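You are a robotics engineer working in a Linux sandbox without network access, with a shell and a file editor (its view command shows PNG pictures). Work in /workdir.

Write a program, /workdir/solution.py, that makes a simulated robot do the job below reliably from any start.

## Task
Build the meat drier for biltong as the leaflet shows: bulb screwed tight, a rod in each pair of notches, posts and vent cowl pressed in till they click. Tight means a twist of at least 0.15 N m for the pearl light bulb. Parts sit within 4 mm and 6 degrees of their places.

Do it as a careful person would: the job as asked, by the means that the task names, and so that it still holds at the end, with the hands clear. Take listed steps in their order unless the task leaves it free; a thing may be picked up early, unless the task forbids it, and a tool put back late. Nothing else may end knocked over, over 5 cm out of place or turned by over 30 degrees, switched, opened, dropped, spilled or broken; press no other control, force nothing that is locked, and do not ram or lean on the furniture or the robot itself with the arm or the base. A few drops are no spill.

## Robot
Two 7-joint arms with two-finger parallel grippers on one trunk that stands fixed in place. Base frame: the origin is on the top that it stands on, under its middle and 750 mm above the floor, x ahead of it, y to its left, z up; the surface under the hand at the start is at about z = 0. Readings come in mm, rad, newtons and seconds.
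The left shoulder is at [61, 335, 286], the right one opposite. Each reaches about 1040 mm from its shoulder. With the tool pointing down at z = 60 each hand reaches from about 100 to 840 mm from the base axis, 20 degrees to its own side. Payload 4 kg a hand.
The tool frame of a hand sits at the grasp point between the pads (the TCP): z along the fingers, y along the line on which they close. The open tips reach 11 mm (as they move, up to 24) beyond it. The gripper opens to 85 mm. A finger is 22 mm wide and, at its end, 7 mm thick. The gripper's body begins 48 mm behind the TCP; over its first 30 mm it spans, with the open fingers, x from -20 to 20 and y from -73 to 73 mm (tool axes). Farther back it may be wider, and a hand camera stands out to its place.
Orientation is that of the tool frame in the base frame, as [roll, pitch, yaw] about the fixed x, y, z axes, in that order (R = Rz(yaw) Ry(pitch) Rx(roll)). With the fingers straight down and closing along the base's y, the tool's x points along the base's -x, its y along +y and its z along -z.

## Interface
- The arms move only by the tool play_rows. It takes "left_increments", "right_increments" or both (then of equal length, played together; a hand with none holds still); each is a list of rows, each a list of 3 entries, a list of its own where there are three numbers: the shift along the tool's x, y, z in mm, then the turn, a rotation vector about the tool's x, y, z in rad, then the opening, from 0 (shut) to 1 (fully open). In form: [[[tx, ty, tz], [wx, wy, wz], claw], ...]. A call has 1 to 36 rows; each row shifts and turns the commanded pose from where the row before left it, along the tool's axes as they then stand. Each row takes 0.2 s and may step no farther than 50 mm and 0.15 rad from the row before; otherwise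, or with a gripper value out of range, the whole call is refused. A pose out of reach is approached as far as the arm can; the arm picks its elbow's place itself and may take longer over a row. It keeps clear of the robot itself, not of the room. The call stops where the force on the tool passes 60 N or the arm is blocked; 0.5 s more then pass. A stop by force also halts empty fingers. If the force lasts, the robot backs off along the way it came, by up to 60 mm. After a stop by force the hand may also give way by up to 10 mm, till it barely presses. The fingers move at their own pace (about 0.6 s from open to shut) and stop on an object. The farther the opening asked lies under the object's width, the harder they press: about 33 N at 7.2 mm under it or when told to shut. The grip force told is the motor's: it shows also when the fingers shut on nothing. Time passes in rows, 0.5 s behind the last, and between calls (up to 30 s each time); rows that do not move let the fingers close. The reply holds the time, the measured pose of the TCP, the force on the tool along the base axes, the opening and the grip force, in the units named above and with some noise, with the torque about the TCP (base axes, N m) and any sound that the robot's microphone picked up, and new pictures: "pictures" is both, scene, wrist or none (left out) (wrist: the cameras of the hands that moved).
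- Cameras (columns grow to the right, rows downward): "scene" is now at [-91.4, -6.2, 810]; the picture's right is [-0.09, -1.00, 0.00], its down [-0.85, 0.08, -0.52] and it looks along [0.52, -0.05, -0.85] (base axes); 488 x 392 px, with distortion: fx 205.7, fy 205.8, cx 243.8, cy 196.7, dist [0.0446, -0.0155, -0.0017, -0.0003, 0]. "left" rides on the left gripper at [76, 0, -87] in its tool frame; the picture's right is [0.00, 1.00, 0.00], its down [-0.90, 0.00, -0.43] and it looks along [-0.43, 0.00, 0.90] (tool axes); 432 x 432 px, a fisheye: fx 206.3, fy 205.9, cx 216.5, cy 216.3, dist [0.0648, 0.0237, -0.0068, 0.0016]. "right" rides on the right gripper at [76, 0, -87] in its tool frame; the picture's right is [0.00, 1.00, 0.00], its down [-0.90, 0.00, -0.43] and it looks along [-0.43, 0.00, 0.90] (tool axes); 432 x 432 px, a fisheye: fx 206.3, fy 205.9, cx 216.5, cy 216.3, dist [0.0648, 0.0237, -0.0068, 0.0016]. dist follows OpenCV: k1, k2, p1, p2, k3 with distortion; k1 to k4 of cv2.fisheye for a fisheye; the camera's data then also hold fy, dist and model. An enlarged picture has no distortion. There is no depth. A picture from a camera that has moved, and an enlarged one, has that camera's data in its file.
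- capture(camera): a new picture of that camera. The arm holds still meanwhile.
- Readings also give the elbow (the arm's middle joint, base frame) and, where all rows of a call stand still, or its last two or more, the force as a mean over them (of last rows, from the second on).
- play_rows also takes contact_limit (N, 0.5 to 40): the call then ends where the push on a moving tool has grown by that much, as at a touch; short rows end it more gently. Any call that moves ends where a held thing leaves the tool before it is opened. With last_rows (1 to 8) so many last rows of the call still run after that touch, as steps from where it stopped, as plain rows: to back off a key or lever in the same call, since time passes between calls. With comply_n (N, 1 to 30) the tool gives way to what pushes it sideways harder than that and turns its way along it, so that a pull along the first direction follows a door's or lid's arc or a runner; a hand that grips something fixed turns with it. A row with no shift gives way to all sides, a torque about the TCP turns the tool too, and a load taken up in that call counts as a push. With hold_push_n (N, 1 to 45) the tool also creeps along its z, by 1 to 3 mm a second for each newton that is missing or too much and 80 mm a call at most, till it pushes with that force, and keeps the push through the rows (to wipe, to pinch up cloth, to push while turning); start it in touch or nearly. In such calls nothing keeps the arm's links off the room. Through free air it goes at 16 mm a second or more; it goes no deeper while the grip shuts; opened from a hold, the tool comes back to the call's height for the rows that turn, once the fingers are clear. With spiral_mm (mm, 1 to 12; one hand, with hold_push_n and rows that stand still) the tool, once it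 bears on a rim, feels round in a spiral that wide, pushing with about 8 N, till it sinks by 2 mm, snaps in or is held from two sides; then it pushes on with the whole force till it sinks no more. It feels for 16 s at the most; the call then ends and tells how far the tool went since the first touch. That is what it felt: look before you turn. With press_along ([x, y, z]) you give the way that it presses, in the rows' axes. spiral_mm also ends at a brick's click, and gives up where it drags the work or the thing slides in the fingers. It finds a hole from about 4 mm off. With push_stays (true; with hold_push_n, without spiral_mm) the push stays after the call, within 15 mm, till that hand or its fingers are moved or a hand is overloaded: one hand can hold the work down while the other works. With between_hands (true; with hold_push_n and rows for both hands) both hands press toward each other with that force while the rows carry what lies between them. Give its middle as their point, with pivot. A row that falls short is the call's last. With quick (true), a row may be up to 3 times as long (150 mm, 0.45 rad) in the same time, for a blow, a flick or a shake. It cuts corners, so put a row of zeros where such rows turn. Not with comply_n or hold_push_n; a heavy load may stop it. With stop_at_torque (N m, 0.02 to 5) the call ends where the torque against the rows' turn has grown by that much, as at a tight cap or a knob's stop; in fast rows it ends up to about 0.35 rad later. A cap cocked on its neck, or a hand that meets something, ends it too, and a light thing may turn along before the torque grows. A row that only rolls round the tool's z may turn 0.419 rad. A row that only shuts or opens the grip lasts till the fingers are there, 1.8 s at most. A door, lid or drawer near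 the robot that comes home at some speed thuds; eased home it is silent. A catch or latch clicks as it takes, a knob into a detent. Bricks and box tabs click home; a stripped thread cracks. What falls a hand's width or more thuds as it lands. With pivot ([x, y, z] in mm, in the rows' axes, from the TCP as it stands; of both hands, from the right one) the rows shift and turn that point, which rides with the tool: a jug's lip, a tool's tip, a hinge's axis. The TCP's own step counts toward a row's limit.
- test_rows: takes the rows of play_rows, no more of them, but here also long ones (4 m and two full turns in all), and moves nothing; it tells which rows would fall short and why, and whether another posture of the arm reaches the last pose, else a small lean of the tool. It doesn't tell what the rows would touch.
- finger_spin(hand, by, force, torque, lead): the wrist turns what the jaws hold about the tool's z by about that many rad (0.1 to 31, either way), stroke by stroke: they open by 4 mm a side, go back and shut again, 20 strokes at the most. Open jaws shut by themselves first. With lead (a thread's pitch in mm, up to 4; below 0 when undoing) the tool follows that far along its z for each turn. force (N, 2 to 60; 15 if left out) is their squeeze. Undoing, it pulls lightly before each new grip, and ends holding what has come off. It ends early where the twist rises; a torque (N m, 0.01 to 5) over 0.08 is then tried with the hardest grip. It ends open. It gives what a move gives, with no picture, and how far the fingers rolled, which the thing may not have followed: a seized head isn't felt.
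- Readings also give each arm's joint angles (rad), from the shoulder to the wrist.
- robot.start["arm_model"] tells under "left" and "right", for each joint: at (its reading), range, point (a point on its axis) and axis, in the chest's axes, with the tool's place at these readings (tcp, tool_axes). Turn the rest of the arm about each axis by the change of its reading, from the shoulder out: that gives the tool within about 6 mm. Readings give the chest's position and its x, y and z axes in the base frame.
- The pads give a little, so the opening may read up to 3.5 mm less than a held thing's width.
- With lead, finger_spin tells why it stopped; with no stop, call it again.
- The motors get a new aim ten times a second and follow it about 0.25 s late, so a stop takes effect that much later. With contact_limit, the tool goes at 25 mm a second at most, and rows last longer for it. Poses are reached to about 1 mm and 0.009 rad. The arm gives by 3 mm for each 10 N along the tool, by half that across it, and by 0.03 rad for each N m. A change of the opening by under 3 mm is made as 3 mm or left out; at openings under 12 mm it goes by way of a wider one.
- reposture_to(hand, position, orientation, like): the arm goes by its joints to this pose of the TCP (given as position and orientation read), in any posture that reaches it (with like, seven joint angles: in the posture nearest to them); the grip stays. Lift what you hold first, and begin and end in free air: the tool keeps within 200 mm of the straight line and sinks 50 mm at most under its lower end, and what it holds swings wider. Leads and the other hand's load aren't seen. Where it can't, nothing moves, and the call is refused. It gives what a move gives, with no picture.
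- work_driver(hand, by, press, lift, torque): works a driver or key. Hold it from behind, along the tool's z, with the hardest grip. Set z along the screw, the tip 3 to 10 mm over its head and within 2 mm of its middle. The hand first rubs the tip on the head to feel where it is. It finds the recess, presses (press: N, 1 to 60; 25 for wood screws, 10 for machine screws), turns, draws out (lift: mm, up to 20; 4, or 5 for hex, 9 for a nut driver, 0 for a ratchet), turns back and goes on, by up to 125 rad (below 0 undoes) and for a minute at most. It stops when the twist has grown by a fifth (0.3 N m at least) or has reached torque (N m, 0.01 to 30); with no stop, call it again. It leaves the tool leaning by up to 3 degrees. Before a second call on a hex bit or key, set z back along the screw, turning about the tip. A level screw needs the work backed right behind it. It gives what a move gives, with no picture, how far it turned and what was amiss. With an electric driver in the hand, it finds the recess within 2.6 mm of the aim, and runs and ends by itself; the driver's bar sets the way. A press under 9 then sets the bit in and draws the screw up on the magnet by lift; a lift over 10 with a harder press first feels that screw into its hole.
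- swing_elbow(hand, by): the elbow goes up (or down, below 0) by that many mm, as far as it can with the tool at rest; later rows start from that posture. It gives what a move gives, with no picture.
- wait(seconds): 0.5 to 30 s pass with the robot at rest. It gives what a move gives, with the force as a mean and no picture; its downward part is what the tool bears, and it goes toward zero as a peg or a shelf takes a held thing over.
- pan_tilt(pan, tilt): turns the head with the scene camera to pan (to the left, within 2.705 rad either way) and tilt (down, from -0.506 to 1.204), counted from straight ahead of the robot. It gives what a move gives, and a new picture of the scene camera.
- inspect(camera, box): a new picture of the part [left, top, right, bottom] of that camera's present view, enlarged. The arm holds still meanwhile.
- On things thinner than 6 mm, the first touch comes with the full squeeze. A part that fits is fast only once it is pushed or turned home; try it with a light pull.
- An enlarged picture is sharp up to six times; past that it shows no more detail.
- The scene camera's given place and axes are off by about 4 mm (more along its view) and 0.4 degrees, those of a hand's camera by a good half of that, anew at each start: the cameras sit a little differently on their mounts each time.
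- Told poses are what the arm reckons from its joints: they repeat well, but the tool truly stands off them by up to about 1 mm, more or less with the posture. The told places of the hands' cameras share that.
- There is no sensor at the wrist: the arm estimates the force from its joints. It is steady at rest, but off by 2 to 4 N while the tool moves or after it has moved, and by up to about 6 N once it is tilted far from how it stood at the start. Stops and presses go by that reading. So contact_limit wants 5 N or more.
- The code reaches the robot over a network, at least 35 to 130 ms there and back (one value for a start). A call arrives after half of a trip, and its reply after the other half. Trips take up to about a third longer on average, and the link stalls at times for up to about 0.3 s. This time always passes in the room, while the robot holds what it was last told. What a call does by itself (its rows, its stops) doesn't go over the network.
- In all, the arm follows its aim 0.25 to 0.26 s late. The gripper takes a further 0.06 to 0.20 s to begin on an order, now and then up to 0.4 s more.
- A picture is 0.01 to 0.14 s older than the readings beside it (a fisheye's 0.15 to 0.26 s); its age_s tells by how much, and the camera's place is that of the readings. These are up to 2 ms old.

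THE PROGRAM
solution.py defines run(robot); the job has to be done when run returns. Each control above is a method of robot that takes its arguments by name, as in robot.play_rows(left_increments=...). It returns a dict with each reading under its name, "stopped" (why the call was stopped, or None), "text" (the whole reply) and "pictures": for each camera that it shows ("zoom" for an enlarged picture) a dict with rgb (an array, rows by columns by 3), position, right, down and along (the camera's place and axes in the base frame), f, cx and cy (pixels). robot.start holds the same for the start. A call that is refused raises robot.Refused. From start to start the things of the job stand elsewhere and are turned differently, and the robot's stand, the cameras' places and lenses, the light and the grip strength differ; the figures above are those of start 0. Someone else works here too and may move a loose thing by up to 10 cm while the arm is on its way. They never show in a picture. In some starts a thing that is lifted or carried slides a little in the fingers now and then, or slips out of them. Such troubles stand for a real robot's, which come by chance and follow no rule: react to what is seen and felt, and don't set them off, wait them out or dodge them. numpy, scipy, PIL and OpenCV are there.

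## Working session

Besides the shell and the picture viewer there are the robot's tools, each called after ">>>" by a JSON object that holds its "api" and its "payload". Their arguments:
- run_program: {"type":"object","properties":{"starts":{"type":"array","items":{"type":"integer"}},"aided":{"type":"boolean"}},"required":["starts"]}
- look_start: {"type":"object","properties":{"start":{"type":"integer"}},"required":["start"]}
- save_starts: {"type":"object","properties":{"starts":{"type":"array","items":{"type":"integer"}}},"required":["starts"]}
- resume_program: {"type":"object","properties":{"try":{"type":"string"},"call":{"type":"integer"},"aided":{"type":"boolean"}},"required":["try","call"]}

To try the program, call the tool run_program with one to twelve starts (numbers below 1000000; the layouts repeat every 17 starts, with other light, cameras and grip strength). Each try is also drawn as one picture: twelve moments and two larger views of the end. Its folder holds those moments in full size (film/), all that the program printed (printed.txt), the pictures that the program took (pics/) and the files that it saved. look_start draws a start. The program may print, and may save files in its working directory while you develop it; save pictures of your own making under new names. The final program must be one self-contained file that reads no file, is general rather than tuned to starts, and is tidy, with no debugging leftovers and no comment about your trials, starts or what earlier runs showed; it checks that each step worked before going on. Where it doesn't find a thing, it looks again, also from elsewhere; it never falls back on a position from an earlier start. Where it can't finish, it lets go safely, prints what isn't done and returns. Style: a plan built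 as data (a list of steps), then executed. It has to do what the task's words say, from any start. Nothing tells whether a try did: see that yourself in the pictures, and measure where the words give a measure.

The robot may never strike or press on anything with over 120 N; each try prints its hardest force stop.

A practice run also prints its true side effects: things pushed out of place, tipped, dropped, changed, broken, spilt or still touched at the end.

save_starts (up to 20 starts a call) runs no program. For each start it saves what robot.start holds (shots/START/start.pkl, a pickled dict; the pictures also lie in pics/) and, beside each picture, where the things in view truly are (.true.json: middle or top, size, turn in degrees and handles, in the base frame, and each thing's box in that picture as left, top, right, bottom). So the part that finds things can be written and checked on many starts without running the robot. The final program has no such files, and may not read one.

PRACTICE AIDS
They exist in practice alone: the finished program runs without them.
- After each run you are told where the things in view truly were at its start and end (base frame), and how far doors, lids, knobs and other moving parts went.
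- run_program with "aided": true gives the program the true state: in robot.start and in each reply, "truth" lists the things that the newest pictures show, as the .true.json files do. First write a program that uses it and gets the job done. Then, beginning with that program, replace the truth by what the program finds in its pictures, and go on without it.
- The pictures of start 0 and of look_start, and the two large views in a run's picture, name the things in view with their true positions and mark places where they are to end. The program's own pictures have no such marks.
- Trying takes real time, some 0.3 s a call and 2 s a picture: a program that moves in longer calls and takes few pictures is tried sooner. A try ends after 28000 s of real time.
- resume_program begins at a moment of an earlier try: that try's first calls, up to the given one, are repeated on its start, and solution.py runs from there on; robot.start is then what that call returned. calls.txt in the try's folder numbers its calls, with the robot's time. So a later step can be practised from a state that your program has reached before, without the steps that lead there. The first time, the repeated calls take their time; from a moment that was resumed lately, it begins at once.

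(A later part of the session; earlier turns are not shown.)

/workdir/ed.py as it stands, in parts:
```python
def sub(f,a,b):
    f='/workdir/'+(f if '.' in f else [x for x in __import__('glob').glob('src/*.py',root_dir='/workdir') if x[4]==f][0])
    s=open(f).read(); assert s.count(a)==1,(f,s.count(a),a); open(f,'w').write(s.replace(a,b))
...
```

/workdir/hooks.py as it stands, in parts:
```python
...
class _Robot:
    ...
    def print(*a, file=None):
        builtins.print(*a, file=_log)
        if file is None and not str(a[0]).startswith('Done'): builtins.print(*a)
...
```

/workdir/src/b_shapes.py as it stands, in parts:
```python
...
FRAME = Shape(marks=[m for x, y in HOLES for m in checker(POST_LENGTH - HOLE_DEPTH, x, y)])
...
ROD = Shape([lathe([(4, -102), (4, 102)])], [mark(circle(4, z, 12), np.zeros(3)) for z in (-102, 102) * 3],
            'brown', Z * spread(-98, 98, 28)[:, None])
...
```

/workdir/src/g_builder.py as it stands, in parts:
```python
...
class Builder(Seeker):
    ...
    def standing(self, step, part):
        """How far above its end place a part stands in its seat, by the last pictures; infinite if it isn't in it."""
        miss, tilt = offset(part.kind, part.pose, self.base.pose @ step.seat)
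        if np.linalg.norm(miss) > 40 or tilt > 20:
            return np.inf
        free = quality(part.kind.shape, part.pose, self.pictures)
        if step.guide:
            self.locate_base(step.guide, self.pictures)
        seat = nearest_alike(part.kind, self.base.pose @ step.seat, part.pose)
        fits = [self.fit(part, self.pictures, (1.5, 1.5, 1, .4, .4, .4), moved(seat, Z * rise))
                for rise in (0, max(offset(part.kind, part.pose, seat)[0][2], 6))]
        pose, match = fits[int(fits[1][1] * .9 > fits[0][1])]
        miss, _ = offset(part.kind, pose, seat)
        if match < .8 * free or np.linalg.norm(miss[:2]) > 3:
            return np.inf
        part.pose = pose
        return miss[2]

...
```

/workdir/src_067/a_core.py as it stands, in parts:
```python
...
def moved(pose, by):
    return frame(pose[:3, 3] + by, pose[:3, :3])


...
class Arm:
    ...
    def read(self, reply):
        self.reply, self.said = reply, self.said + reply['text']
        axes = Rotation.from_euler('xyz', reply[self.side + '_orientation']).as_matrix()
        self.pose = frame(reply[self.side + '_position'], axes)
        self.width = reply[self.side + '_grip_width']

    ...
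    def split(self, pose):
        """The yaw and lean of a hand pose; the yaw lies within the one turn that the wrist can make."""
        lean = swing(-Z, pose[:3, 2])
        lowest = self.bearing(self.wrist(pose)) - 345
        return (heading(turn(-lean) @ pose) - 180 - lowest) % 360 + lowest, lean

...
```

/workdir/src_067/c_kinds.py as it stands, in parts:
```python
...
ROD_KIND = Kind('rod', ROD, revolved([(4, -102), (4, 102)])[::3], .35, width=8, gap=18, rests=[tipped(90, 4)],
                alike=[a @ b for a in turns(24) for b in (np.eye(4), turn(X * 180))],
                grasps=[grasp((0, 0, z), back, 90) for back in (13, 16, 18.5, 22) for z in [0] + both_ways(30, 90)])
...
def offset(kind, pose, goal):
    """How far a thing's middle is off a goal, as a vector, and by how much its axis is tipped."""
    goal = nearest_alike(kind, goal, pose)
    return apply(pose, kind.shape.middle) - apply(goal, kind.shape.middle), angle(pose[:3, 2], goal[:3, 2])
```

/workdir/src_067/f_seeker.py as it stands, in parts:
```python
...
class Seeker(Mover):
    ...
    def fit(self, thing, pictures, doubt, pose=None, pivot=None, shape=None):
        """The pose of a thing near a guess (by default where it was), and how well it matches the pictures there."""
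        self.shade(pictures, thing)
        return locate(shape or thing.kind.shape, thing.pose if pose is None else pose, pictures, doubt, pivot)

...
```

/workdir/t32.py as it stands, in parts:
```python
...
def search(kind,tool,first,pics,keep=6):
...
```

```bash
cd /workdir && cat src/f_seeker.py; ./lg.sh 068_start430 "= 11 " "= 12 "; cat show.py
```

```text
# ---------------------------------------------------------------- looking for the things

class Seeker(Mover):
    """Takes pictures and finds the things in them."""

    def __init__(self, robot):
        super().__init__(robot)
        self.lenses = {camera: Picture(robot.start['pictures'][camera], np.zeros(6)) for camera in ('scene', 'right')}
        self.hand_camera = inverse(self.arm.pose) @ self.lenses['right'].told
        self.pictures = []          # those of the last close look at a thing

    def take(self, points=None, camera='right'):
        """A new picture, enlarged to the part that holds the points."""
        arm, lens = self.arm, self.lenses[camera]
        self.lenses['right'].told = arm.pose @ self.hand_camera
        pixels = np.array([(0, 0), lens.size]) if points is None else lens.project(points)
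        low, high = np.clip([pixels.min(0) - 5, pixels.max(0) + 5], 0, lens.size)
        half = max(*(high - low), 64) / 2
        if half < 150:
            middle = np.clip((low + high) / 2, half, lens.size - half)
            box = np.rint(np.r_[middle - half, middle + half]).astype(int).tolist()
            data = self.robot.inspect(camera=camera, box=box)['pictures']['zoom']
        else:
            data = self.robot.capture(camera=camera)['pictures'][camera]
        boxes = [(arm.pose @ pose, size) for pose, size in hand_boxes(np.clip(arm.width, 0, 85))]
        joints = arm.pose[:3, 3] - 140 * arm.pose[:3, 2], arm.wrist(arm.pose), arm.reply['right_elbow'], arm.shoulder
        for a, b in zip(joints, joints[1:]):
            link = moved(turn(swing(Z, b - a + 1e-6)), (a + b) / 2)
            boxes.append((link, np.array([45, 45, np.linalg.norm(b - a) / 2])))
        return Picture(data, lens.mount, boxes)

    def close_up(self, points, half):
        """An enlarged picture of that one of some points which is nearest to the hand's camera."""
        eye = apply(self.arm.pose, self.hand_camera[:3, 3])
        return self.take(points[np.linalg.norm(points - eye, axis=1).argmin()] + corners([-half] * 3, [half] * 3))

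    def shade(self, pictures, thing):
        """Tells the pictures which other things may hide a thing."""
        solids = [(other.pose @ other.kind.solid[0], other.kind.solid[1]) for other in self.things
                  if other.kind.solid and other is not thing]
        for picture in pictures:
            picture.boxes = picture.arm_boxes + solids

    def fit(self, thing, pictures, doubt, pose=None, pivot=None, shape=None):
        """The pose of a thing near a guess (by default where it was), and how well it matches the pictures there."""
        self.shade(pictures, thing)
        return locate(shape or thing.kind.shape, thing.pose if pose is None else pose, pictures, doubt, pivot)

    def view(self, target, distance, side=(0, 0, 0), yaw=None, thing=None):
        """Takes the hand's camera to where it sees a point from above, and from as far to one side as can be."""
        relief, arm, options = self.relief(), self.arm, []
        hiding = self.relief(thing)
        yaw = arm.split(arm.aim)[0] if yaw is None else yaw
        inward = unit((arm.shoulder - target) * (1, 1, 0))
        for bend, far in itertools.product((0, .25, .5, .9, -.4), (1, .8, 1.25, 1.6)):
            way = unit(Z + side + inward * bend)
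            line = target + way * spread(.2, 1, .02)[:, None] * distance * far
            cost = 4 * abs(bend) + 4 * abs(np.log(far)) + 3 * (hiding.gap(line, 5) < 0)
            for turned, share in itertools.product(range(-180, 180, 30), (0, .5, 1)):
                lean = swing(Z, way) * share
                pose = hand_pose((0, 0, 0), yaw + turned, lean)
                x, y, z = -way @ pose[:3, :3]
                askew = np.hypot(np.degrees(np.arctan2(x, z)) / 10, np.degrees(np.arctan2(y, z)) / 25)
                pose = moved(pose, line[-1] - apply(pose, self.hand_camera[:3, 3]))
                if askew < 2.2:
                    options.append((cost + askew ** 2 / 2 + np.linalg.norm(lean) / 30
                                    + abs(arm.split(pose)[0] - yaw) / 90, pose))
        hand = hand_points(round(arm.opening))
        for _, pose in sorted(options, key=lambda option: option[0]):
            if self.room(relief, pose, arm.opening) == 0 and relief.gap(apply(pose, hand), 15) > 20:
                return self.travel(pose)
        raise Trouble('there is no place to look from')

    def views(self, target, radius, count, thing=None, first=90):
        """Pictures of what lies round a point, from some sides."""
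        pictures = []
        for azimuth in self.arm.bearing(target) + first + np.arange(count) * 360 / count:
            self.view(target, max(250, 110 + 2 * radius), .36 * turn(Z * azimuth)[:3, 0], thing=thing)
            eye = apply(self.arm.pose, self.hand_camera[:3, 3])
            pictures.append(self.take(apply(moved(turn(swing(Z, eye - target)), target), circle(radius, 0))))
        return pictures

    def survey(self, attempt=0):
        """Wide and enlarged pictures from along the whole board, with the hand turned anew at each attempt."""
        wide, enlarged = [], []
        yaw = (heading(self.board.pose) + 80) % 180 - 260 + (0, 70, -50)[attempt]
        for x in spread(-340, 340, 170):
            self.view(apply(self.board.pose, X * x), 470, yaw=yaw)
            wide.append(self.take())
            enlarged += [self.take(apply(self.board.pose, oblong(135, 130, 0, x * 1.08, y))) for y in (-100, 120)]
        return wide, enlarged

    def calibrate(self, pictures):
        """Works out how the hand's camera really sits on its mount, from views of the base."""
        mount = self.lenses['right'].mount
        pose = upright((*self.base.pose[:2, 3], BASE_LEVEL), heading(self.base.pose))

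        def arrange(values):
            mount[:] = values[6:]
            return nudged(pose, values[:6])

        doubt = (3, 3, .05, .02, .02, 1, 2, 2, 2, .3, .3, .3)
        self.base.pose = solve(BASE_AND_HOLDER, pictures, arrange, doubt, 6, (7, 7, 2, 0, 0, .7))

    def sight_in(self):
        """Corrects the scene camera's pose so that it shows the things where the hand's camera has found them."""
        self.travel(hand_pose((420, -420, 420), -135))
        things = [t for t in self.things if t.kind in (BOARD_KIND, BASE_KIND, LID_KIND, END_KIND, POST_KIND)]
        marks = [thing.kind.shape.marks_at(thing.pose) for thing in things]
        lines, mount = Shape(marks=marks), self.lenses['scene'].mount
        pictures = [self.take(np.vstack(part)[:, 0], 'scene') for part in (marks, marks[1:2], marks[2:3], marks[3:])]
        self.shade(pictures, None)
        seen, _ = locate(lines, np.eye(4), pictures[:1], (4, 4, 6, .4, .4, .4), pictures[0].pose)
        change = inverse(pictures[0].told) @ inverse(seen) @ pictures[0].pose

        def arrange(values):
            mount[:] = np.r_[change[:3, 3], turn_of(change)] + values
            return np.eye(4)

        solve(lines, pictures, arrange, (4, 4, 6, .4, .4, .4), 2.5)

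    def candidates(self, thing, pictures, middle, half):
        """Poses that a thing may have in an oblong round a pose, for one way of resting after another."""
        kind = thing.kind
        step = max(3, (kind.token or kind.shape).radius / 22)
        places = apply(middle, lattice(*(spread(-h, h, step) for h in half), [0]))
        places[:, 2] = Relief([other for other in self.things if other is not thing
                               and other.kind in (BOARD_KIND, BASE_KIND, LID_KIND)]).height(places)
        yaws = turns(round(np.clip(kind.shape.radius / 2.2, 16, 48)))
        for rest in kind.rests:
            self.shade(pictures, thing)
            attitudes = [rest] if kind.round and rest[2, 2] > .99 else [yaw @ rest for yaw in yaws]
            if not kind.token:
                yield scan(kind.shape, pictures, places, attitudes, 5, 30, max(2.5, step * .6))
                continue
            spots = scan(kind.token, pictures, places, [frame(rest[:3, 3])], 3, 30)
            found = [narrow(kind.token, spot, pictures, (3, 3, 3, 0, 0, 0))[:3, 3] for spot in spots]
            yield [max((frame(place, attitude[:3, :3]) for attitude in attitudes),
                       key=lambda pose: rate(kind.shape, pose, pictures, 2, count=60)[0])
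                   for spot, place in zip(spots, found) if abs(place[2] - spot[2, 3]) < 13]

    def detect(self, thing, pictures, middle, half):
        """The poses at which pictures of an oblong round a pose seem to show a thing, the likeliest first."""
        kind, found = thing.kind, []
        tilt = min(10, 300 / kind.shape.radius) if kind.grasps else 0
        for guesses in self.candidates(thing, pictures, middle, half):
            fits = [self.fit(thing, pictures, (4, 4, 3, tilt, tilt, 4), guess) for guess in guesses]
            found += [(match, pose) for pose, match in fits if match > kind.sure and self.possible(thing, pose)]
            if any(match > kind.sure + .2 for match, _ in found):
                break
        return [self.at_rest(thing, pose) for _, pose in sorted(found, key=lambda f: -f[0])]

    def hovering(self, kind, pose):
        """How far a thing at a pose would be above the board or the table."""
        body = apply(pose, kind.body)
        on_board = np.all(abs(apply(inverse(self.board.pose), body)[:, :2]) < BOARD_HALF, axis=1)
        return (body[:, 2] - BOARD_THICK * on_board).min()

    def possible(self, thing, pose):
        """Whether a thing can be at a pose: not sunk into the board, under the leaflet or where another one is."""
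        middle = apply(pose, thing.kind.shape.middle)
        others = [t for t in self.things if t is not thing and (t.seat is None or t.kind is thing.kind)]
        return self.hovering(thing.kind, pose) > (-9 if abs(pose[2, 2]) > .5 else -15) and not any(
            np.linalg.norm(other.middle - middle) < 12 or other.kind is LEAFLET_KIND
            and np.linalg.norm((apply(other.pose, other.kind.body) - middle)[:, :2], axis=1).min() < 3
            for other in others)

    def at_rest(self, thing, pose):
        """A fitted pose put right by how things rest: a bulb that stands with nothing to lean on is upright."""
        if thing.kind is BULB_KIND and pose[2, 2] > .5:
            others = Relief([other for other in self.things if other is not thing])
            if others.gap(pose[:3, 3] + circle(26, -30), 2) > 0:
                return frame(pose[:3, 3])
        return levelled(thing.kind, pose)

    def or_tipped(self, bulb, fit, pictures):
        """A fit of the bulb, or another one if the pictures clearly show its cap pointing another way."""
        centre, ways = fit[0][:3, 3], np.eye(3)
        guesses = [upright(centre, yaw) @ turn(Y * tilt) for tilt in range(0, 109, 12)
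                   for yaw in spread(0, 360, 12 / max(np.sin(np.radians(tilt)), .01))[1:]]
        guess = max((pose for pose in guesses if angle(pose[:3, 2], fit[0][:3, 2]) > 15),
                    key=lambda pose: evidence(BULB, pose, pictures, ways, 1.5))
        other = self.fit(bulb, pictures, (.5, .5, .5, 5, 5, 5), guess, frame(centre))
        own, rival = (evidence(BULB, pose, pictures, ways) for pose, _ in (fit, other))
        return other if rival > max(1.12 * own, own + 48) else fit

    def right_way_round(self, pose):
        """The pose of a guard that lies, or the same end for end: that one with no holes next to its open end."""
        across = spread(-12, 12, 1)
        arc = np.outer(across, unit(np.cross(Z, pose[:3, 2]))) + np.outer(np.sqrt(28.3 ** 2 - across ** 2), Z)

        def speckle(guess):
            band = apply(guess, np.outer(spread(4, 15, .5), Z))[:, None] + arc
            return sum(picture.at(picture.tones, picture.project(band)).std(0).mean() for picture in self.pictures)

        return min(pose, pose @ shift(0, 0, 89) @ turn(X * 180), key=speckle)

    def confirm(self, thing, unsure=False):
        """Looks at a thing from two sides, others after a miss, and refines its pose; returns whether it is there."""
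        kind, shape = thing.kind, thing.kind.shape
        self.pictures = self.views(thing.middle, shape.radius + 20, 2, thing, 90 + 55 * thing.misses)
        tilts = [min(6, 200 / shape.radius)] * 3
        pose, match = self.fit(thing, self.pictures, (3, 3, 3 if unsure else .4, *tilts))
        drop = self.hovering(kind, thing.pose)
        if unsure and drop < 60:
            lower, other = self.fit(thing, self.pictures, (6, 6, .4, *tilts), moved(thing.pose, -Z * drop))
            pose, match = (lower, other) if other > .94 * match and self.possible(thing, lower) else (pose, match)
        if match < kind.sure + .1:
            shifts = lattice(spread(-30, 30, 2), spread(-30, 30, 2), [0])
            guess = moved(thing.pose, shifts[rate(shape, thing.pose, self.pictures, 1.5, shifts=shifts).argmax()])
            beside, other = self.fit(thing, self.pictures, (2, 2, .4, *tilts), guess)
            pose, match = (beside, other) if other > match + .1 and self.possible(thing, beside) else (pose, match)
        if kind is BULB_KIND and unsure:
            pose, match = self.or_tipped(thing, (pose, match), self.pictures)
        if kind is GUARD_KIND and abs(pose[2, 2]) < .5:
            pose = self.right_way_round(pose)
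        if match < kind.sure * (.8 if unsure else 1) or not self.possible(thing, pose):
            thing.misses += 1
            return False
        thing.pose = self.at_rest(thing, pose)
        return True

    def seek(self, thing):
        """Finds a thing that is not where it was, first nearby and then all over the board and round it."""
        near, thing.hidden = thing.middle * (1, 1, 0) + Z * 50, False
        for radius, count in ((140, 3), (260, 4), (None, 0), (None, 1)):
            if radius:
                pictures = self.views(near, min(radius + thing.kind.shape.radius / 2, 220), count, thing, 30)
                found = self.detect(thing, pictures, frame(near), (radius, radius))
            else:
                found = self.detect(thing, sum(self.survey(count), []), self.board.pose, np.add(BOARD_HALF, 170))
            for thing.pose in found[:3]:
                if self.confirm(thing, True):
                    return
        raise Lost(f'the {thing.kind.name} is nowhere to be seen')

    def find_board(self):
        """Adds the board, with the hand out of the scene camera's way in one place after another."""
        for yaw, y in ((-135, -250), (-45, -400), (-180, 0)):
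            self.move(hand_pose((420, y, 400), yaw), rest=1)
            pose, match = board_in([self.take(camera='scene'), self.take()])
            if match > BOARD_KIND.sure:
                self.board = Thing(BOARD_KIND, pose)
                return self.things.append(self.board)
        raise Lost('the board is nowhere to be seen')

    def find(self, kind, pictures, beyond):
        """Adds a thing that lies on the board or up to some way beyond it."""
        thing = Thing(kind, self.board.pose)
        for attempt in range(3):
            pictures = sum(self.survey(attempt), []) if attempt else pictures
            found = self.detect(thing, pictures, self.board.pose, np.add(BOARD_HALF, beyond) + 60 * attempt)
            if found:
                thing.pose = found[0]
                self.things.append(thing)
                return thing
        raise Lost(f'the {kind.name} is nowhere to be seen')

    def view_base(self, pictures, distance, sides):
        """Calibrates the hand's camera on some pictures and on new ones of the base; returns them all."""
        pictures = list(pictures)
        for side, yaw in sides:
            self.view(self.base.middle, distance, .45 * side, yaw + self.arm.bearing(self.base.middle))
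            pictures.append(self.take(apply(self.base.pose, oblong(*np.add(BASE_HALF, 10), 0))))
        self.calibrate(pictures)
        return pictures

    def find_loose(self, wide, enlarged):
        """Adds the leaflet and the parts that may lie anywhere."""
        self.find(LEAFLET_KIND, wide, (160, 250))
        for kind, beyond in ((LID_KIND, 60), (GUARD_KIND, 60), (COWL_KIND, 130), (BULB_KIND, 130)):
            self.find(kind, wide + enlarged, beyond)

    def find_stock(self, pictures):
        """Adds the parts in the board's stands, racks and cradles, which also tell just how the board lies."""
        fits = []
        for board in (self.board.pose, self.board.pose @ turn(Z * 180)):
            shifts = lattice(spread(-90, 90, 2), spread(-12, 12, 2), [0]) @ board[:3, :3].T
            guess = moved(board, shifts[rate(STOCKED_BOARD, board, pictures, 1.5, shifts=shifts, count=300).argmax()])
            fits.append(self.fit(self.board, pictures, (2, 2, 0, 0, 0, .3), guess, shape=STOCKED_BOARD))
        self.board.pose = max(fits, key=lambda fit: fit[1])[0]
        parts = [Thing(kind, self.board.pose @ pose) for kind, pose in STOCK]
        for part in parts:
            pose, match = self.fit(part, pictures, (2, 2, 0, 1, 1, 1))
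            part.pose = levelled(part.kind, pose) if match > part.kind.sure else part.pose
        self.things += parts

    def find_all(self):
        """Finds the board and everything on and round it, and calibrates the cameras; anew if the base is moved."""
        for _ in range(3):
            self.things, self.base, self.unseen, self.lenses['right'].mount[:] = [], None, TALLEST, 0
            self.find_board()
            wide, enlarged = self.survey()
            self.board.pose = self.fit(self.board, wide, (8, 8, 0, 0, 0, 1))[0]
            self.base = self.find(BASE_KIND, wide + enlarged, 0)
            views = self.view_base(enlarged, 420, ((X, -120), (-X, -270), (Y, -200), (-Y, -50)))
            self.board.pose = self.fit(self.board, wide + enlarged, (3, 3, 0, 0, 0, .5))[0]
            self.find_stock(enlarged)
            self.find_loose(wide, enlarged)
            self.unseen = 0
            views = self.view_base(views, 200, ((X / 1.5, -60), (-X / 1.5, -240)))
            if min(quality(BASE, self.base.pose, [view]) for view in views[-6:]) > .6:
                return self.sight_in()
            self.travel(hand_pose((420, -250, 400), -135))
        raise Lost('the base does not show clearly')
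699 > build ==================== 11 lay rod 2 in its notches real 1013s
703 < fit #777 ROD q0.65 [ 1.2 -102.1 27.8] z[1.0, 0.0, 0.0] h32.0 ERR[ 0.7 0.6 -0.2] tilt15
703 < choose [0.4, 0.0, 24.0, 24.0]
703 > pick 
706 < fit #778 ROD q0.58 [ 1.5 -101. 27.7] z[1.0, -0.01, 0.01] h-161.6 ERR[ 1.1 1.7 -0.3] tilt15
707 . play 2 {'cl': 20} [ 1.3 -101. 67.9] w18.5 F [1, 0, 0] 
708 . play 5 {'cl': 10} [ 1.8 -101.3 40.5] w18.5 F [2, 0, 1] 
709 > bring 
710 . play 3 {'cl': 10} [ 1.8 -100.9 60.2] w7.7 F [2, -1, -1] 
712 < fit #779 ROD q0.40 [ 1.1 -100.5 47.7] z[1.0, -0.01, 0.01] h-195.0 ERR[ 1.4 0. -0.3] tilt15
712 < fit #780 ROD q0.40 [ 1.1 -100.5 47.8] z[1.0, -0.01, 0.01] h-191.9 ERR[ 1.4 0.1 -0.2] tilt15
712 < fit #781 ROD q0.40 [ 1.1 -100.5 47.8] z[1.0, -0.01, 0.01] h-197.6 ERR[ 1.4 0.1 -0.2] tilt15
712 < look_at_grip check_grip grip [-0.7 -0.4 12.5] [-0. 0.1 -0. ] ERR[ 1.4 0. -0.3] tilt15
713 . play 24 {'cl': 10} [ -2.8 -96.5 275.8] w7.7 F [2, 0, 1] 
715 < fit #782 ROD q0.51 [ -4. -96. 262.9] z[1.0, -0.01, 0.0] h-195.9 ERR[ 0.5 0.3 -0.1] tilt15
715 < fit #783 ROD q0.51 [ -3.8 -95.9 263. ] z[1.0, -0.01, 0.0] h-221.0 ERR[ 0.7 0.4 -0. ] tilt15
715 < fit #784 ROD q0.52 [ -3.7 -95.8 263.1] z[1.0, -0.01, 0.0] h-210.4 ERR[0.8 0.5 0.1] tilt15
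715 < look_at_grip check_grip grip [-1.4 -0.5 12.9] [ 0. -0. -0.2] ERR[ 0.5 0.3 -0.1] tilt15
716 . play 4 {'cl': 10} [ -3.3 -79.1 275.5] w7.7 F [2, -1, 0] 
718 < fit #785 ROD q0.51 [ -4.2 -78.4 262.4] z[1.0, 0.0, -0.0] h-56.9 ERR[ 1. 0.3 -0.6] tilt15
718 < fit #786 ROD q0.52 [ -4.3 -78.4 262.4] z[1.0, 0.0, -0.0] h-66.5 ERR[ 0.9 0.2 -0.6] tilt15
718 < fit #787 ROD q0.51 [ -4.2 -78.2 262.6] z[1.0, -0.0, -0.0] h-45.5 ERR[ 1.1 0.5 -0.4] tilt15
718 < look_at_grip check_grip grip [-0.9 -0.7 13.1] [ 0. -0. 0.] ERR[ 1. 0.3 -0.6] tilt15
719 . play 3 {'cl': 10} [ -3.6 -61.7 275.9] w7.7 F [3, 0, 2] 
721 < fit #788 ROD q0.51 [ -4.3 -61.1 263. ] z[1.0, -0.0, -0.0] h-42.4 ERR[1. 0.6 0. ] tilt15
721 < fit #789 ROD q0.52 [ -4.5 -61.3 262.9] z[1.0, 0.0, -0.0] h-61.7 ERR[ 0.7 0.4 -0.1] tilt15
721 < fit #790 ROD q0.52 [ -4.3 -60.9 263.1] z[1.0, -0.0, -0.0] h-53.6 ERR[0.9 0.7 0.1] tilt15
721 < look_at_grip check_grip grip [-0.6 -0.6 12.9] [-0. -0.1 0.1] ERR[1. 0.6 0. ] tilt15
722 . play 5 {'cl': 10} [ 2. -27. 276.2] w7.7 F [2, 0, 0] 
724 < fit #791 ROD q0.50 [ 1.4 -26.2 263.3] z[1.0, 0.0, -0.0] h-71.7 ERR[1.6 0.8 0.3] tilt15
724 < fit #792 ROD q0.53 [ 1.5 -26.6 260.2] z[1.0, 0.01, 0.04] h-173.5 ERR[ 1.8 0.5 -2.8] tilt15
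724 < fit #793 ROD q0.50 [ 1.4 -26.2 263.4] z[1.0, 0.0, -0.0] h-78.9 ERR[1.7 0.8 0.4] tilt15
724 < look_at_grip check_grip grip [-0.6 -0.7 12.9] [-0. -0.1 -0.1] ERR[1.6 0.8 0.3] tilt15
725 . play 3 {'cl': 10} [ 2.1 -8.3 276. ] w7.7 F [3, -1, 0] 
727 < fit #794 ROD q0.47 [ 1.4 -7.6 263. ] z[1.0, -0.0, -0.0] h-51.8 ERR[ 0.9 0.3 -0. ] tilt15
727 < fit #795 ROD q0.52 [ 1.8 -7.9 260.2] z[1.0, 0.0, 0.04] h-172.4 ERR[ 1.3 -0. -2.8] tilt15
727 < fit #796 ROD q0.46 [ 1.6 -7.5 263.2] z[1.0, -0.0, -0.0] h-50.4 ERR[1.2 0.4 0.2] tilt15
727 < look_at_grip check_grip grip [-0.8 -0.7 13. ] [ 0. -0.2 0. ] ERR[ 0.9 0.3 -0. ] tilt15
728 . play 12 {'cl': 10} [ 1.8 64.8 262.1] w7.7 F [2, -1, 1] 
728 > insert 
730 < fit #797 FRAME q0.57 [ 1.3 65.2 40.7] up h-0.0 ERR[ 1.6 0.3 14.7]
732 < fit #798 ROD q0.43 [ 1.3 65.4 248.7] z[1.0, -0.0, -0.0] h-63.0 ERR[ 1.6 0.5 -0.3] tilt15
732 < fit #799 ROD q0.43 [ 1.4 65.4 248.7] z[1.0, -0.0, -0.0] h-55.6 ERR[ 1.6 0.4 -0.3] tilt15
732 < fit #800 ROD q0.43 [ 1.4 65.5 248.8] z[1.0, -0.0, -0.0] h-53.4 ERR[ 1.6 0.6 -0.2] tilt15
732 < look_at_grip check_grip grip [-0.5 -0.6 13.4] [ 0. -0.1 0.1] ERR[ 1.6 0.5 -0.3] tilt15
733 . play 2 {'cl': 20} [ 1.8 64.6 262.3] w7.7 F [2, -1, 1] 
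733 FAULT rod set off
735 . play 9 {'cl': 7} [ 6.8 64.9 237.3] w7.7 F [2, -1, 0] 
736 . play 6 {'cl': 9} [ 6.4 63.9 230.5] w7.7 F [3, -1, 1] stopped in row 5 : TOUCH
736 < insert height -1.6
736 > release 
742 < fit #801 ROD q0.56 [ 6. 64.2 216.8] z[1.0, -0.0, 0.0] h-102.6 ERR[ 1.3 0. -1.2] tilt15
742 < fit #802 FRAME q0.60 [ 1.2 64.7 40.1] up h-0.0 ERR[ 1.4 -0.2 14.1]
742 < fit #803 ROD q0.47 [ 2. 64.2 217.5] z[1.0, 0.0, -0.0] h-207.3 ERR[-2.7 -0. -0.5] tilt15
742 < fit #804 ROD q0.43 [ 2.4 64. 221.4] z[1.0, -0.0, 0.0] h43.6 ERR[-2.2 -0.2 3.4] tilt15
742 < standing -0.6
742 < build DONE lay rod 2 in its notches miss [-0.3 0.9 -0.6] tilt 0.1
Done: lay rod 2 in its notches
742 > build ==================== 12 lay rod 3 in its notches real 1066s
import dev,pickle,sys,mont,cv2,numpy as np
m=dev.module()
def fits(run):
    F=[]
    with open(f'{run}/fits.pkl','rb') as f:
        while True:
            try: F.append(pickle.load(f))
            except EOFError: return F
def load(run,n,mount=None,kind=None,pose=None):
    k=pickle.load(open(f'{run}/k{n:03d}.pkl','rb')); d=k['data']; d['rgb']=cv2.imdecode(d['rgb'],1)
    p=m.Picture(d,k['mount'] if mount is None else mount,k['boxes']); p.tool=k['tool']; p.truth=k['truth']; p.things=k['things']; p.number=n
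    if kind:
        K={x.name:x for x in m.__dict__.values() if isinstance(x,m.Kind)}
        own=min((i for i,t in enumerate(p.things) if t[0]==kind),key=lambda i:np.linalg.norm(p.things[i][1][:3,3]-pose[:3,3]),default=-1)
        for i,(nm,ps) in enumerate(p.things):
            if K[nm].solid and i!=own: p.boxes=p.boxes+[(ps@K[nm].solid[0],K[nm].solid[1])]
    return p
def pics(run,f): return [load(run,n,mo,f['kind'],f['guess']) for n,mo in zip(f['pics'],f['mounts'])]
def folder(r):
    import glob
    return r if '/' in r else sorted(glob.glob(f'/workdir/runs/{r}'+('' if '_' in r else '*')))[0]
if __name__=='__main__':
    run=folder(sys.argv[1]); F=fits(run); ims=[]
    for a in sys.argv[2:]:
        if a[0]=='p': p=load(run,int(a[1:])); ims.append(dev.draw(p,[],450)); cv2.putText(ims[-1],a,(3,14),0,.5,(0,255,255)); continue
        f=F[int(a)]
        for p in pics(run,f)[-5:]:
            ims.append(dev.draw(p,[(getattr(m,f['shape']),f['pose'])],450)); cv2.putText(ims[-1],f"#{a} p{p.number} q{f['q']:.2f}",(3,14),0,.5,(0,255,255))
    mont.mont(ims,cols=min(4,len(ims)),size=450)
```

```bash
cd /workdir && cat > /tmp/st.py <<'EOF'
import re,glob,numpy as np
rows=[]
for f in sorted(glob.glob('/workdir/runs/0[56]*/log.txt')):
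    L=open(f).read().split('\n')
    for i,l in enumerate(L):
        if '< standing' in l or True:
            pass
    for i,l in enumerate(L):
        if 'fit #' in l and ' FRAME ' in l and i>1 and ' ROD ' in L[i-1] and ' ROD ' in L[i+1] and ' ROD ' in L[i+2] and 'fit #' in L[i-1] and ('release' in L[i-2] or 'release' in L[i-3] or 'release' in L[i-4] or True) and 'look_at_grip' not in L[i+4] and 'look_at_grip' not in L[i+3]:
            def p(x):
                m=re.search(r'q([\d.]+) \[([^\]]*)\].*ERR\[([^\]]*)\]',x)
                if not m: return None
                return float(m[1]),np.array(m[2].split(),float),np.array(m[3].split(),float)
            a,b,c=p(L[i-1]),p(l),p(L[i+1])
            if a and b and c and a[1][2]<225:
                true=(a[1][0]-a[2][0])-(b[1][0]-b[2][0])
                rows.append((f.split('/')[-2],a[0],c[0],a[1][0]-b[1][0],c[1][0]-b[1][0],true))
for r in rows:
    if abs(r[3]-r[5])>1.6 or abs(r[5])>2 or abs(r[3])>2: print(r[0],*[f'{x:6.2f}' for x in r[1:]])
A=np.array([r[1:] for r in rows]); print(len(A),'free err sd',(A[:,2]-A[:,4]).std(),(A[:,2]-A[:,4]).mean(),'seat err sd',(A[:,3]-A[:,4]).std(),'true sd',A[:,4].std(), A[:,4].mean())
EOF
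python3 /tmp/st.py; sed -n 260,300p src/b_shapes.py
```

```text
051_start122   0.00   0.55  -1.60  -0.80  -2.10
053_start127   0.49   0.44   2.50   0.70   2.90
056_start139   0.00   0.55   0.40   0.80  -1.40
057_start136   0.54   0.54  -1.30  -1.30  -2.20
057_start144   0.55   0.55  -1.50  -1.40  -2.10
059_start150   0.59   0.59   1.00   0.90   2.20
059_start151   0.56   0.56  -2.10  -2.10  -2.90
060_start153   0.47   0.48  -2.10  -2.20  -2.90
060_start153   0.48   0.42  -1.80  -0.40  -2.70
060_start161   0.57   0.57   1.20   1.10   2.20
060_start162   0.56   0.56  -1.60  -1.50  -2.10
066_start406   0.57   0.53  -2.50  -2.60  -2.20
068_start430   0.56   0.47   4.80   0.80   4.90
068_start430   0.62   0.62   4.50   4.50   4.90
068_start431   0.56   0.43   5.50   0.10   5.00
068_start431   0.57   0.57   5.50   5.20   4.30
068_start432   0.52   0.45   4.60   0.10   4.20
068_start432   0.59   0.57   5.20   4.30   4.20
068_start602   0.45   0.40   4.90   0.60   4.30
184 free err sd 0.5636139463580551 0.13043478260869565 seat err sd 0.9025326683235928 true sd 1.2655197933471831 -0.005978260869565235
        shifts = pivot[:3, 3] + steps[:, :3] @ axes.T - turns @ pivot[:3, 3]
        sizes = np.sort(steps.std(0) * np.r_[1, 1, 1, [shape.radius / 80] * 3])
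        scores = rate(shape, pose, pictures, np.clip(sizes[-2] / 2, finest, 4), turns, shifts, 80)
        order = np.argsort(.005 * (((strayed + steps) / (doubt + 1e-3)) ** 2).sum(1) - scores)
        best = order[0]
        change, strayed = frame(shifts[best], turns[best]), strayed + steps[best]
        pose, pivot = change @ pose, frame(apply(change, pivot[:3, 3]), axes)
        near = steps[order[:25]] - steps[best]
        values, vectors = np.linalg.eigh(.5 * near.T @ near / len(near) + .1 * root.T @ root)
        root = (vectors * np.sqrt(np.maximum(values, 0))).T
    return pose


def trace(picture, pixels, normals, reach):
    """The offset along each normal to the clearest edge nearby, and that edge's weight."""
    offsets = np.arange(-np.ceil(reach) - 2, np.ceil(reach) + 2.1, .5)
    tangents = normals @ np.array([[0., -1], [1, 0]])
    profile = 0
    for along in (-3, -1.5, 0, 1.5, 3):
        at = ((pixels + along * tangents)[:, None] + offsets[:, None] * normals[:, None]).astype(np.float32)
        profile = profile + cv2.remap(picture.tones, at[..., 0], at[..., 1], cv2.INTER_LINEAR) / 5
    slope = np.linalg.norm(ndimage.gaussian_filter1d(profile, 1.6, axis=1, order=1), axis=2) * 2
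    peaks = (slope[:, 1:-1] > slope[:, :-2]) & (slope[:, 1:-1] >= slope[:, 2:])
    merit = peaks * slope[:, 1:-1] / (slope[:, 1:-1] + .25) * np.exp(-(offsets[1:-1] / reach) ** 2)
    row, best = np.arange(len(pixels)), merit.argmax(1) + 1
    before, peak, after = (slope[row, best + i] for i in (-1, 0, 1))
    fraction = np.clip((after - before) / (2 * (2 * peak - before - after) + 1e-9), -.5, .5)
    return offsets[best] + fraction / 2, peaks[row, best - 1] * peak ** 2 / (peak ** 2 + .15 ** 2)


def solve(shape, pictures, arrange, doubt, reach, rough=None):
    """Least squares on traced edges. arrange(values) sets things up and gives the shape's pose.

    With rough (a doubt as for narrow), the shape is at first looked for in each picture by itself."""
    doubt = np.array(doubt, float)
    values = np.zeros(len(doubt))
    for near in (reach, reach * .7, reach * .5, reach * .35, reach * .25):
        pose, found = arrange(values * doubt), []
        for picture in pictures:
            sample = shape.sample(picture, pose, 250)
            if sample is not None:
```

```bash
cd /workdir && cat > /tmp/e.py <<'EOF'
from ed import *
sub('g', """        fits = [self.fit(part, self.pictures, (1.5, 1.5, 1, .4, .4, .4), moved(seat, Z * rise))
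                for rise in (0, max(offset(part.kind, part.pose, seat)[0][2], 6))]
""", """        miss, _ = offset(part.kind, part.pose, seat)
        lengthwise = seat[:3, 2] * (miss @ seat[:3, 2]) * (part.kind is ROD_KIND)
        fits = [self.fit(part, self.pictures, (1.5, 1.5, 1, .4, .4, .4), moved(seat, lengthwise + Z * rise))
                for rise in (0, max(miss[2], 6))]
""")
EOF
PYTHONPATH=. python3 /tmp/e.py && sed -n '/def standing/,/return miss/p' src/g_builder.py && python3 mk.py rodoff=4.5; ./lg.sh 068_start430 "= 14 " | grep -v "fit #" | head -120
```

```text
    def standing(self, step, part):
        """How far above its end place a part stands in its seat, by the last pictures; infinite if it isn't in it."""
        miss, tilt = offset(part.kind, part.pose, self.base.pose @ step.seat)
        if np.linalg.norm(miss) > 40 or tilt > 20:
            return np.inf
        free = quality(part.kind.shape, part.pose, self.pictures)
        if step.guide:
            self.locate_base(step.guide, self.pictures)
        seat = nearest_alike(part.kind, self.base.pose @ step.seat, part.pose)
        miss, _ = offset(part.kind, part.pose, seat)
        lengthwise = seat[:3, 2] * (miss @ seat[:3, 2]) * (part.kind is ROD_KIND)
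        fits = [self.fit(part, self.pictures, (1.5, 1.5, 1, .4, .4, .4), moved(seat, lengthwise + Z * rise))
                for rise in (0, max(miss[2], 6))]
        pose, match = fits[int(fits[1][1] * .9 > fits[0][1])]
        miss, _ = offset(part.kind, pose, seat)
        if match < .8 * free or np.linalg.norm(miss[:2]) > 3:
            return np.inf
        part.pose = pose
        return miss[2]
2095 lines
860 > build ==================== 14 press in the vent cowl real 1190s
865 > seek cowl
871 < detect cowl 1 [-446.9 93. 7.6] z[-0.45, -0.0, 0.89] h-179.5 ERR[ 0.9 -0.9 -0. ] tilt27
875 < seek 
875 < choose [inf, 0.0, 0.0, 0.0]
875 < choose [1.3, 5.0, 12.0, 12.0]
875 < choose [inf, 0.0, 0.0, 0.0]
875 < choose [1.6, 5.0, 12.0, 12.0]
875 < choose [inf, 0.0, 0.0, 0.0]
875 < choose [1.9, 5.0, 12.0, 12.0]
875 < choose [0.5, 0.0, 12.0, 8.0]
875 < choose [2.2, 5.0, 12.0, 12.0]
875 < choose [0.5, 0.0, 0.0, 0.0]
875 < choose [2.1, 6.0, 0.0, 0.0]
875 < choose [inf, 0.0, 0.0, 0.0]
875 < choose [1.6, 5.0, 12.0, 12.0]
875 < choose [0.5, 0.0, 0.0, 8.0]
875 < choose [1.3, 5.0, 12.0, 12.0]
875 < choose [inf, 0.0, 0.0, 0.0]
875 < choose [1.6, 5.0, 12.0, 12.0]
875 < choose [inf, 0.0, 0.0, 0.0]
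875 < choose [1.9, 5.0, 12.0, 12.0]
875 < choose [0.5, 0.0, 12.0, 8.0]
875 < choose [2.2, 5.0, 12.0, 12.0]
875 < choose [0.5, 0.0, 0.0, 0.0]
875 < choose [2.1, 6.0, 0.0, 0.0]
875 < choose [inf, 0.0, 0.0, 0.0]
875 < choose [1.6, 5.0, 12.0, 12.0]
875 < choose [0.5, 0.0, 0.0, 8.0]
875 < choose [1.3, 5.0, 12.0, 12.0]
875 < choose [inf, 0.0, 0.0, 0.0]
875 < choose [1.6, 5.0, 12.0, 12.0]
875 < choose [inf, 0.0, 0.0, 0.0]
875 < choose [1.9, 5.0, 12.0, 12.0]
875 < choose [0.5, 0.0, 12.0, 8.0]
875 < choose [2.2, 5.0, 12.0, 12.0]
875 < choose [inf, 0.0, 0.0, 0.0]
875 < choose [2.1, 6.0, 0.0, 0.0]
875 < choose [inf, 0.0, 0.0, 0.0]
875 < choose [1.6, 5.0, 12.0, 12.0]
875 < choose [0.5, 0.0, 0.0, 8.0]
875 < choose [1.3, 5.0, 12.0, 12.0]
875 < choose [inf, 0.0, 0.0, 0.0]
875 < choose [1.6, 5.0, 12.0, 12.0]
875 < choose [inf, 0.0, 0.0, 0.0]
875 < choose [1.9, 5.0, 12.0, 12.0]
875 < choose [0.5, 0.0, 12.0, 8.0]
875 < choose [2.2, 5.0, 12.0, 12.0]
875 < choose [0.5, 0.0, 0.0, 0.0]
875 < choose [2.1, 6.0, 0.0, 0.0]
875 < choose [inf, 0.0, 0.0, 0.0]
875 < choose [1.6, 5.0, 12.0, 12.0]
875 < choose [0.5, 0.0, 0.0, 8.0]
875 < choose [1.3, 5.0, 12.0, 12.0]
875 < choose [inf, 0.0, 0.0, 0.0]
875 < choose [1.6, 5.0, 12.0, 12.0]
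875 < choose [inf, 0.0, 0.0, 0.0]
875 < choose [1.9, 5.0, 12.0, 12.0]
875 < choose [0.5, 0.0, 12.0, 8.0]
875 < choose [2.2, 5.0, 12.0, 12.0]
875 < choose [0.5, 0.0, 0.0, 0.0]
875 < choose [2.1, 6.0, 0.0, 0.0]
875 < choose [inf, 0.0, 0.0, 0.0]
875 < choose [1.6, 5.0, 12.0, 12.0]
875 < choose [0.5, 0.0, 0.0, 8.0]
875 < choose [1.3, 5.0, 12.0, 12.0]
875 < choose [inf, 0.0, 0.0, 0.0]
875 < choose [1.6, 5.0, 12.0, 12.0]
875 < choose [inf, 0.0, 0.0, 0.0]
875 < choose [1.9, 5.0, 12.0, 12.0]
875 < choose [0.5, 0.0, 12.0, 8.0]
875 < choose [2.2, 5.0, 12.0, 12.0]
875 < choose [inf, 0.0, 0.0, 0.0]
875 < choose [2.1, 6.0, 0.0, 0.0]
875 < choose [inf, 0.0, 0.0, 0.0]
875 < choose [1.6, 5.0, 12.0, 12.0]
875 < choose [0.5, 0.0, 0.0, 8.0]
875 > put_aside 
875 > pick 
879 . play 2 {'cl': 20} [-450.1 94. 71.5] w74.5 F [1, 0, 0] 
881 . play 7 {'cl': 10} [-453.4 92.8 33.6] w74.5 F [2, 0, 0] 
882 > set_down 
883 . play 4 {'cl': 10} [-453.5 93. 57.7] w55.6 F [2, -2, 0] 
885 < look_at_grip check_grip grip [-8.1 -0.1 24.4] [ 0. -31.1 0. ] ERR[ 1.2 -0.4 1. ] tilt27
886 . play 3 {'cl': 10} [-433.2 93.1 57.8] w55.6 F [2, -1, 0] 
888 < look_at_grip check_grip grip [-7.4 0.2 24.7] [ -0. -30. 0.] ERR[ 0.6 -0.7 2. ] tilt27
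889 . play 29 {'cl': 10} [-309.4 30.4 74.7] w55.6 F [1, -1, -2] 
891 < look_at_grip check_grip grip [-7.1 0.3 24.7] [ -0. -30.3 -0.1] ERR[0.7 0.3 1.9] tilt27
892 . play 2 {'cl': 20} [-308.7 29.3 74.2] w55.6 F [2, -1, 0] 
896 . play 12 {'cl': 7} [-308.2 27.7 46. ] w55.6 F [2, -1, 3] stopped in row 10 : TOUCH
896 > release 
902 < choose [0.2, 0.0, 12.0, 21.0]
902 > pick 
906 . play 2 {'cl': 20} [-312.9 32.7 72.2] w76.3 F [2, 1, -1] 
907 . play 5 {'cl': 10} [-309. 28.7 46.6] w76.3 F [2, 0, 1] 
908 > bring 
909 . play 3 {'cl': 10} [-309.6 28.6 62.2] w55.3 F [1, -2, -1] 
911 < look_at_grip check_grip grip [-0.7 0.4 34.8] [-0.1 -1.5 -0. ] ERR[-1.7 3.8 0.9]
912 . play 36 {'cl': 10} [-202.2 67.5 285.7] w55.3 F [3, 0, -1] 
913 . play 2 {'cl': 10} [-202.3 67.2 295.2] w55.3 F [2, -1, -1] 
915 < look_at_grip check_grip SLID grip [-0.5 0.3 35. ] [-0. 13.3 -0. ] ERR[-0.3 0.3 1. ]
916 . play 36 {'cl': 10} [-196.6 73.4 140.4] w48.3 F [2, -2, 0] stopped in row 36 : the held thing left the tool
press in the vent cowl: the cowl slipped out of the fingers
916 > recover 
917 . play 6 {'cl': 15} [-205.6 83.4 199.5] w48.3 F [2, -1, -2] 
922 > seek cowl
928 < detect cowl 1 [-190.6 67. 11.7] z[-0.03, -0.01, 1.0] h-132.4 ERR[ 1.5 0.5 -0.4]
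932 < seek 
932 < choose [0.1, 0.0, 12.0, 3.0]
932 > pick 
936 . play 2 {'cl': 20} [-192.1 65.7 70.5] w76.3 F [2, 0, 0] 
937 . play 5 {'cl': 10} [-192.2 66.2 44. ] w76.3 F [1, 0, 1] 
938 > bring 
939 . play 26 {'cl': 10} [-193.5 66.3 292. ] w55.3 F [2, -1, -1] 
941 < look_at_grip check_grip grip [-0.2 -0.5 31.1] [-0.2 0.6 0.1] ERR[ 0.6 -0.6 0.9] tilt1
942 . play 7 {'cl': 10} [-151.7 66.5 292. ] w55.3 F [3, -3, -1] 
944 < look_at_grip check_grip grip [ 0.1 -0.4 31.2] [-0.1 0.6 0. ] ERR[ 0.9 -0.8 0.7] tilt1
945 . play 3 {'cl': 10} [-131.8 66. 292.2] w55.3 F [3, -1, -1] 
947 < look_at_grip check_grip grip [-0.1 -0.3 31.2] [-0. 0.3 -0.1] ERR[ 0.3 -0.4 1. ] tilt1
948 . play 6 {'cl': 10} [-102. 66.5 308.7] w55.3 F [2, 0, -1] 
```

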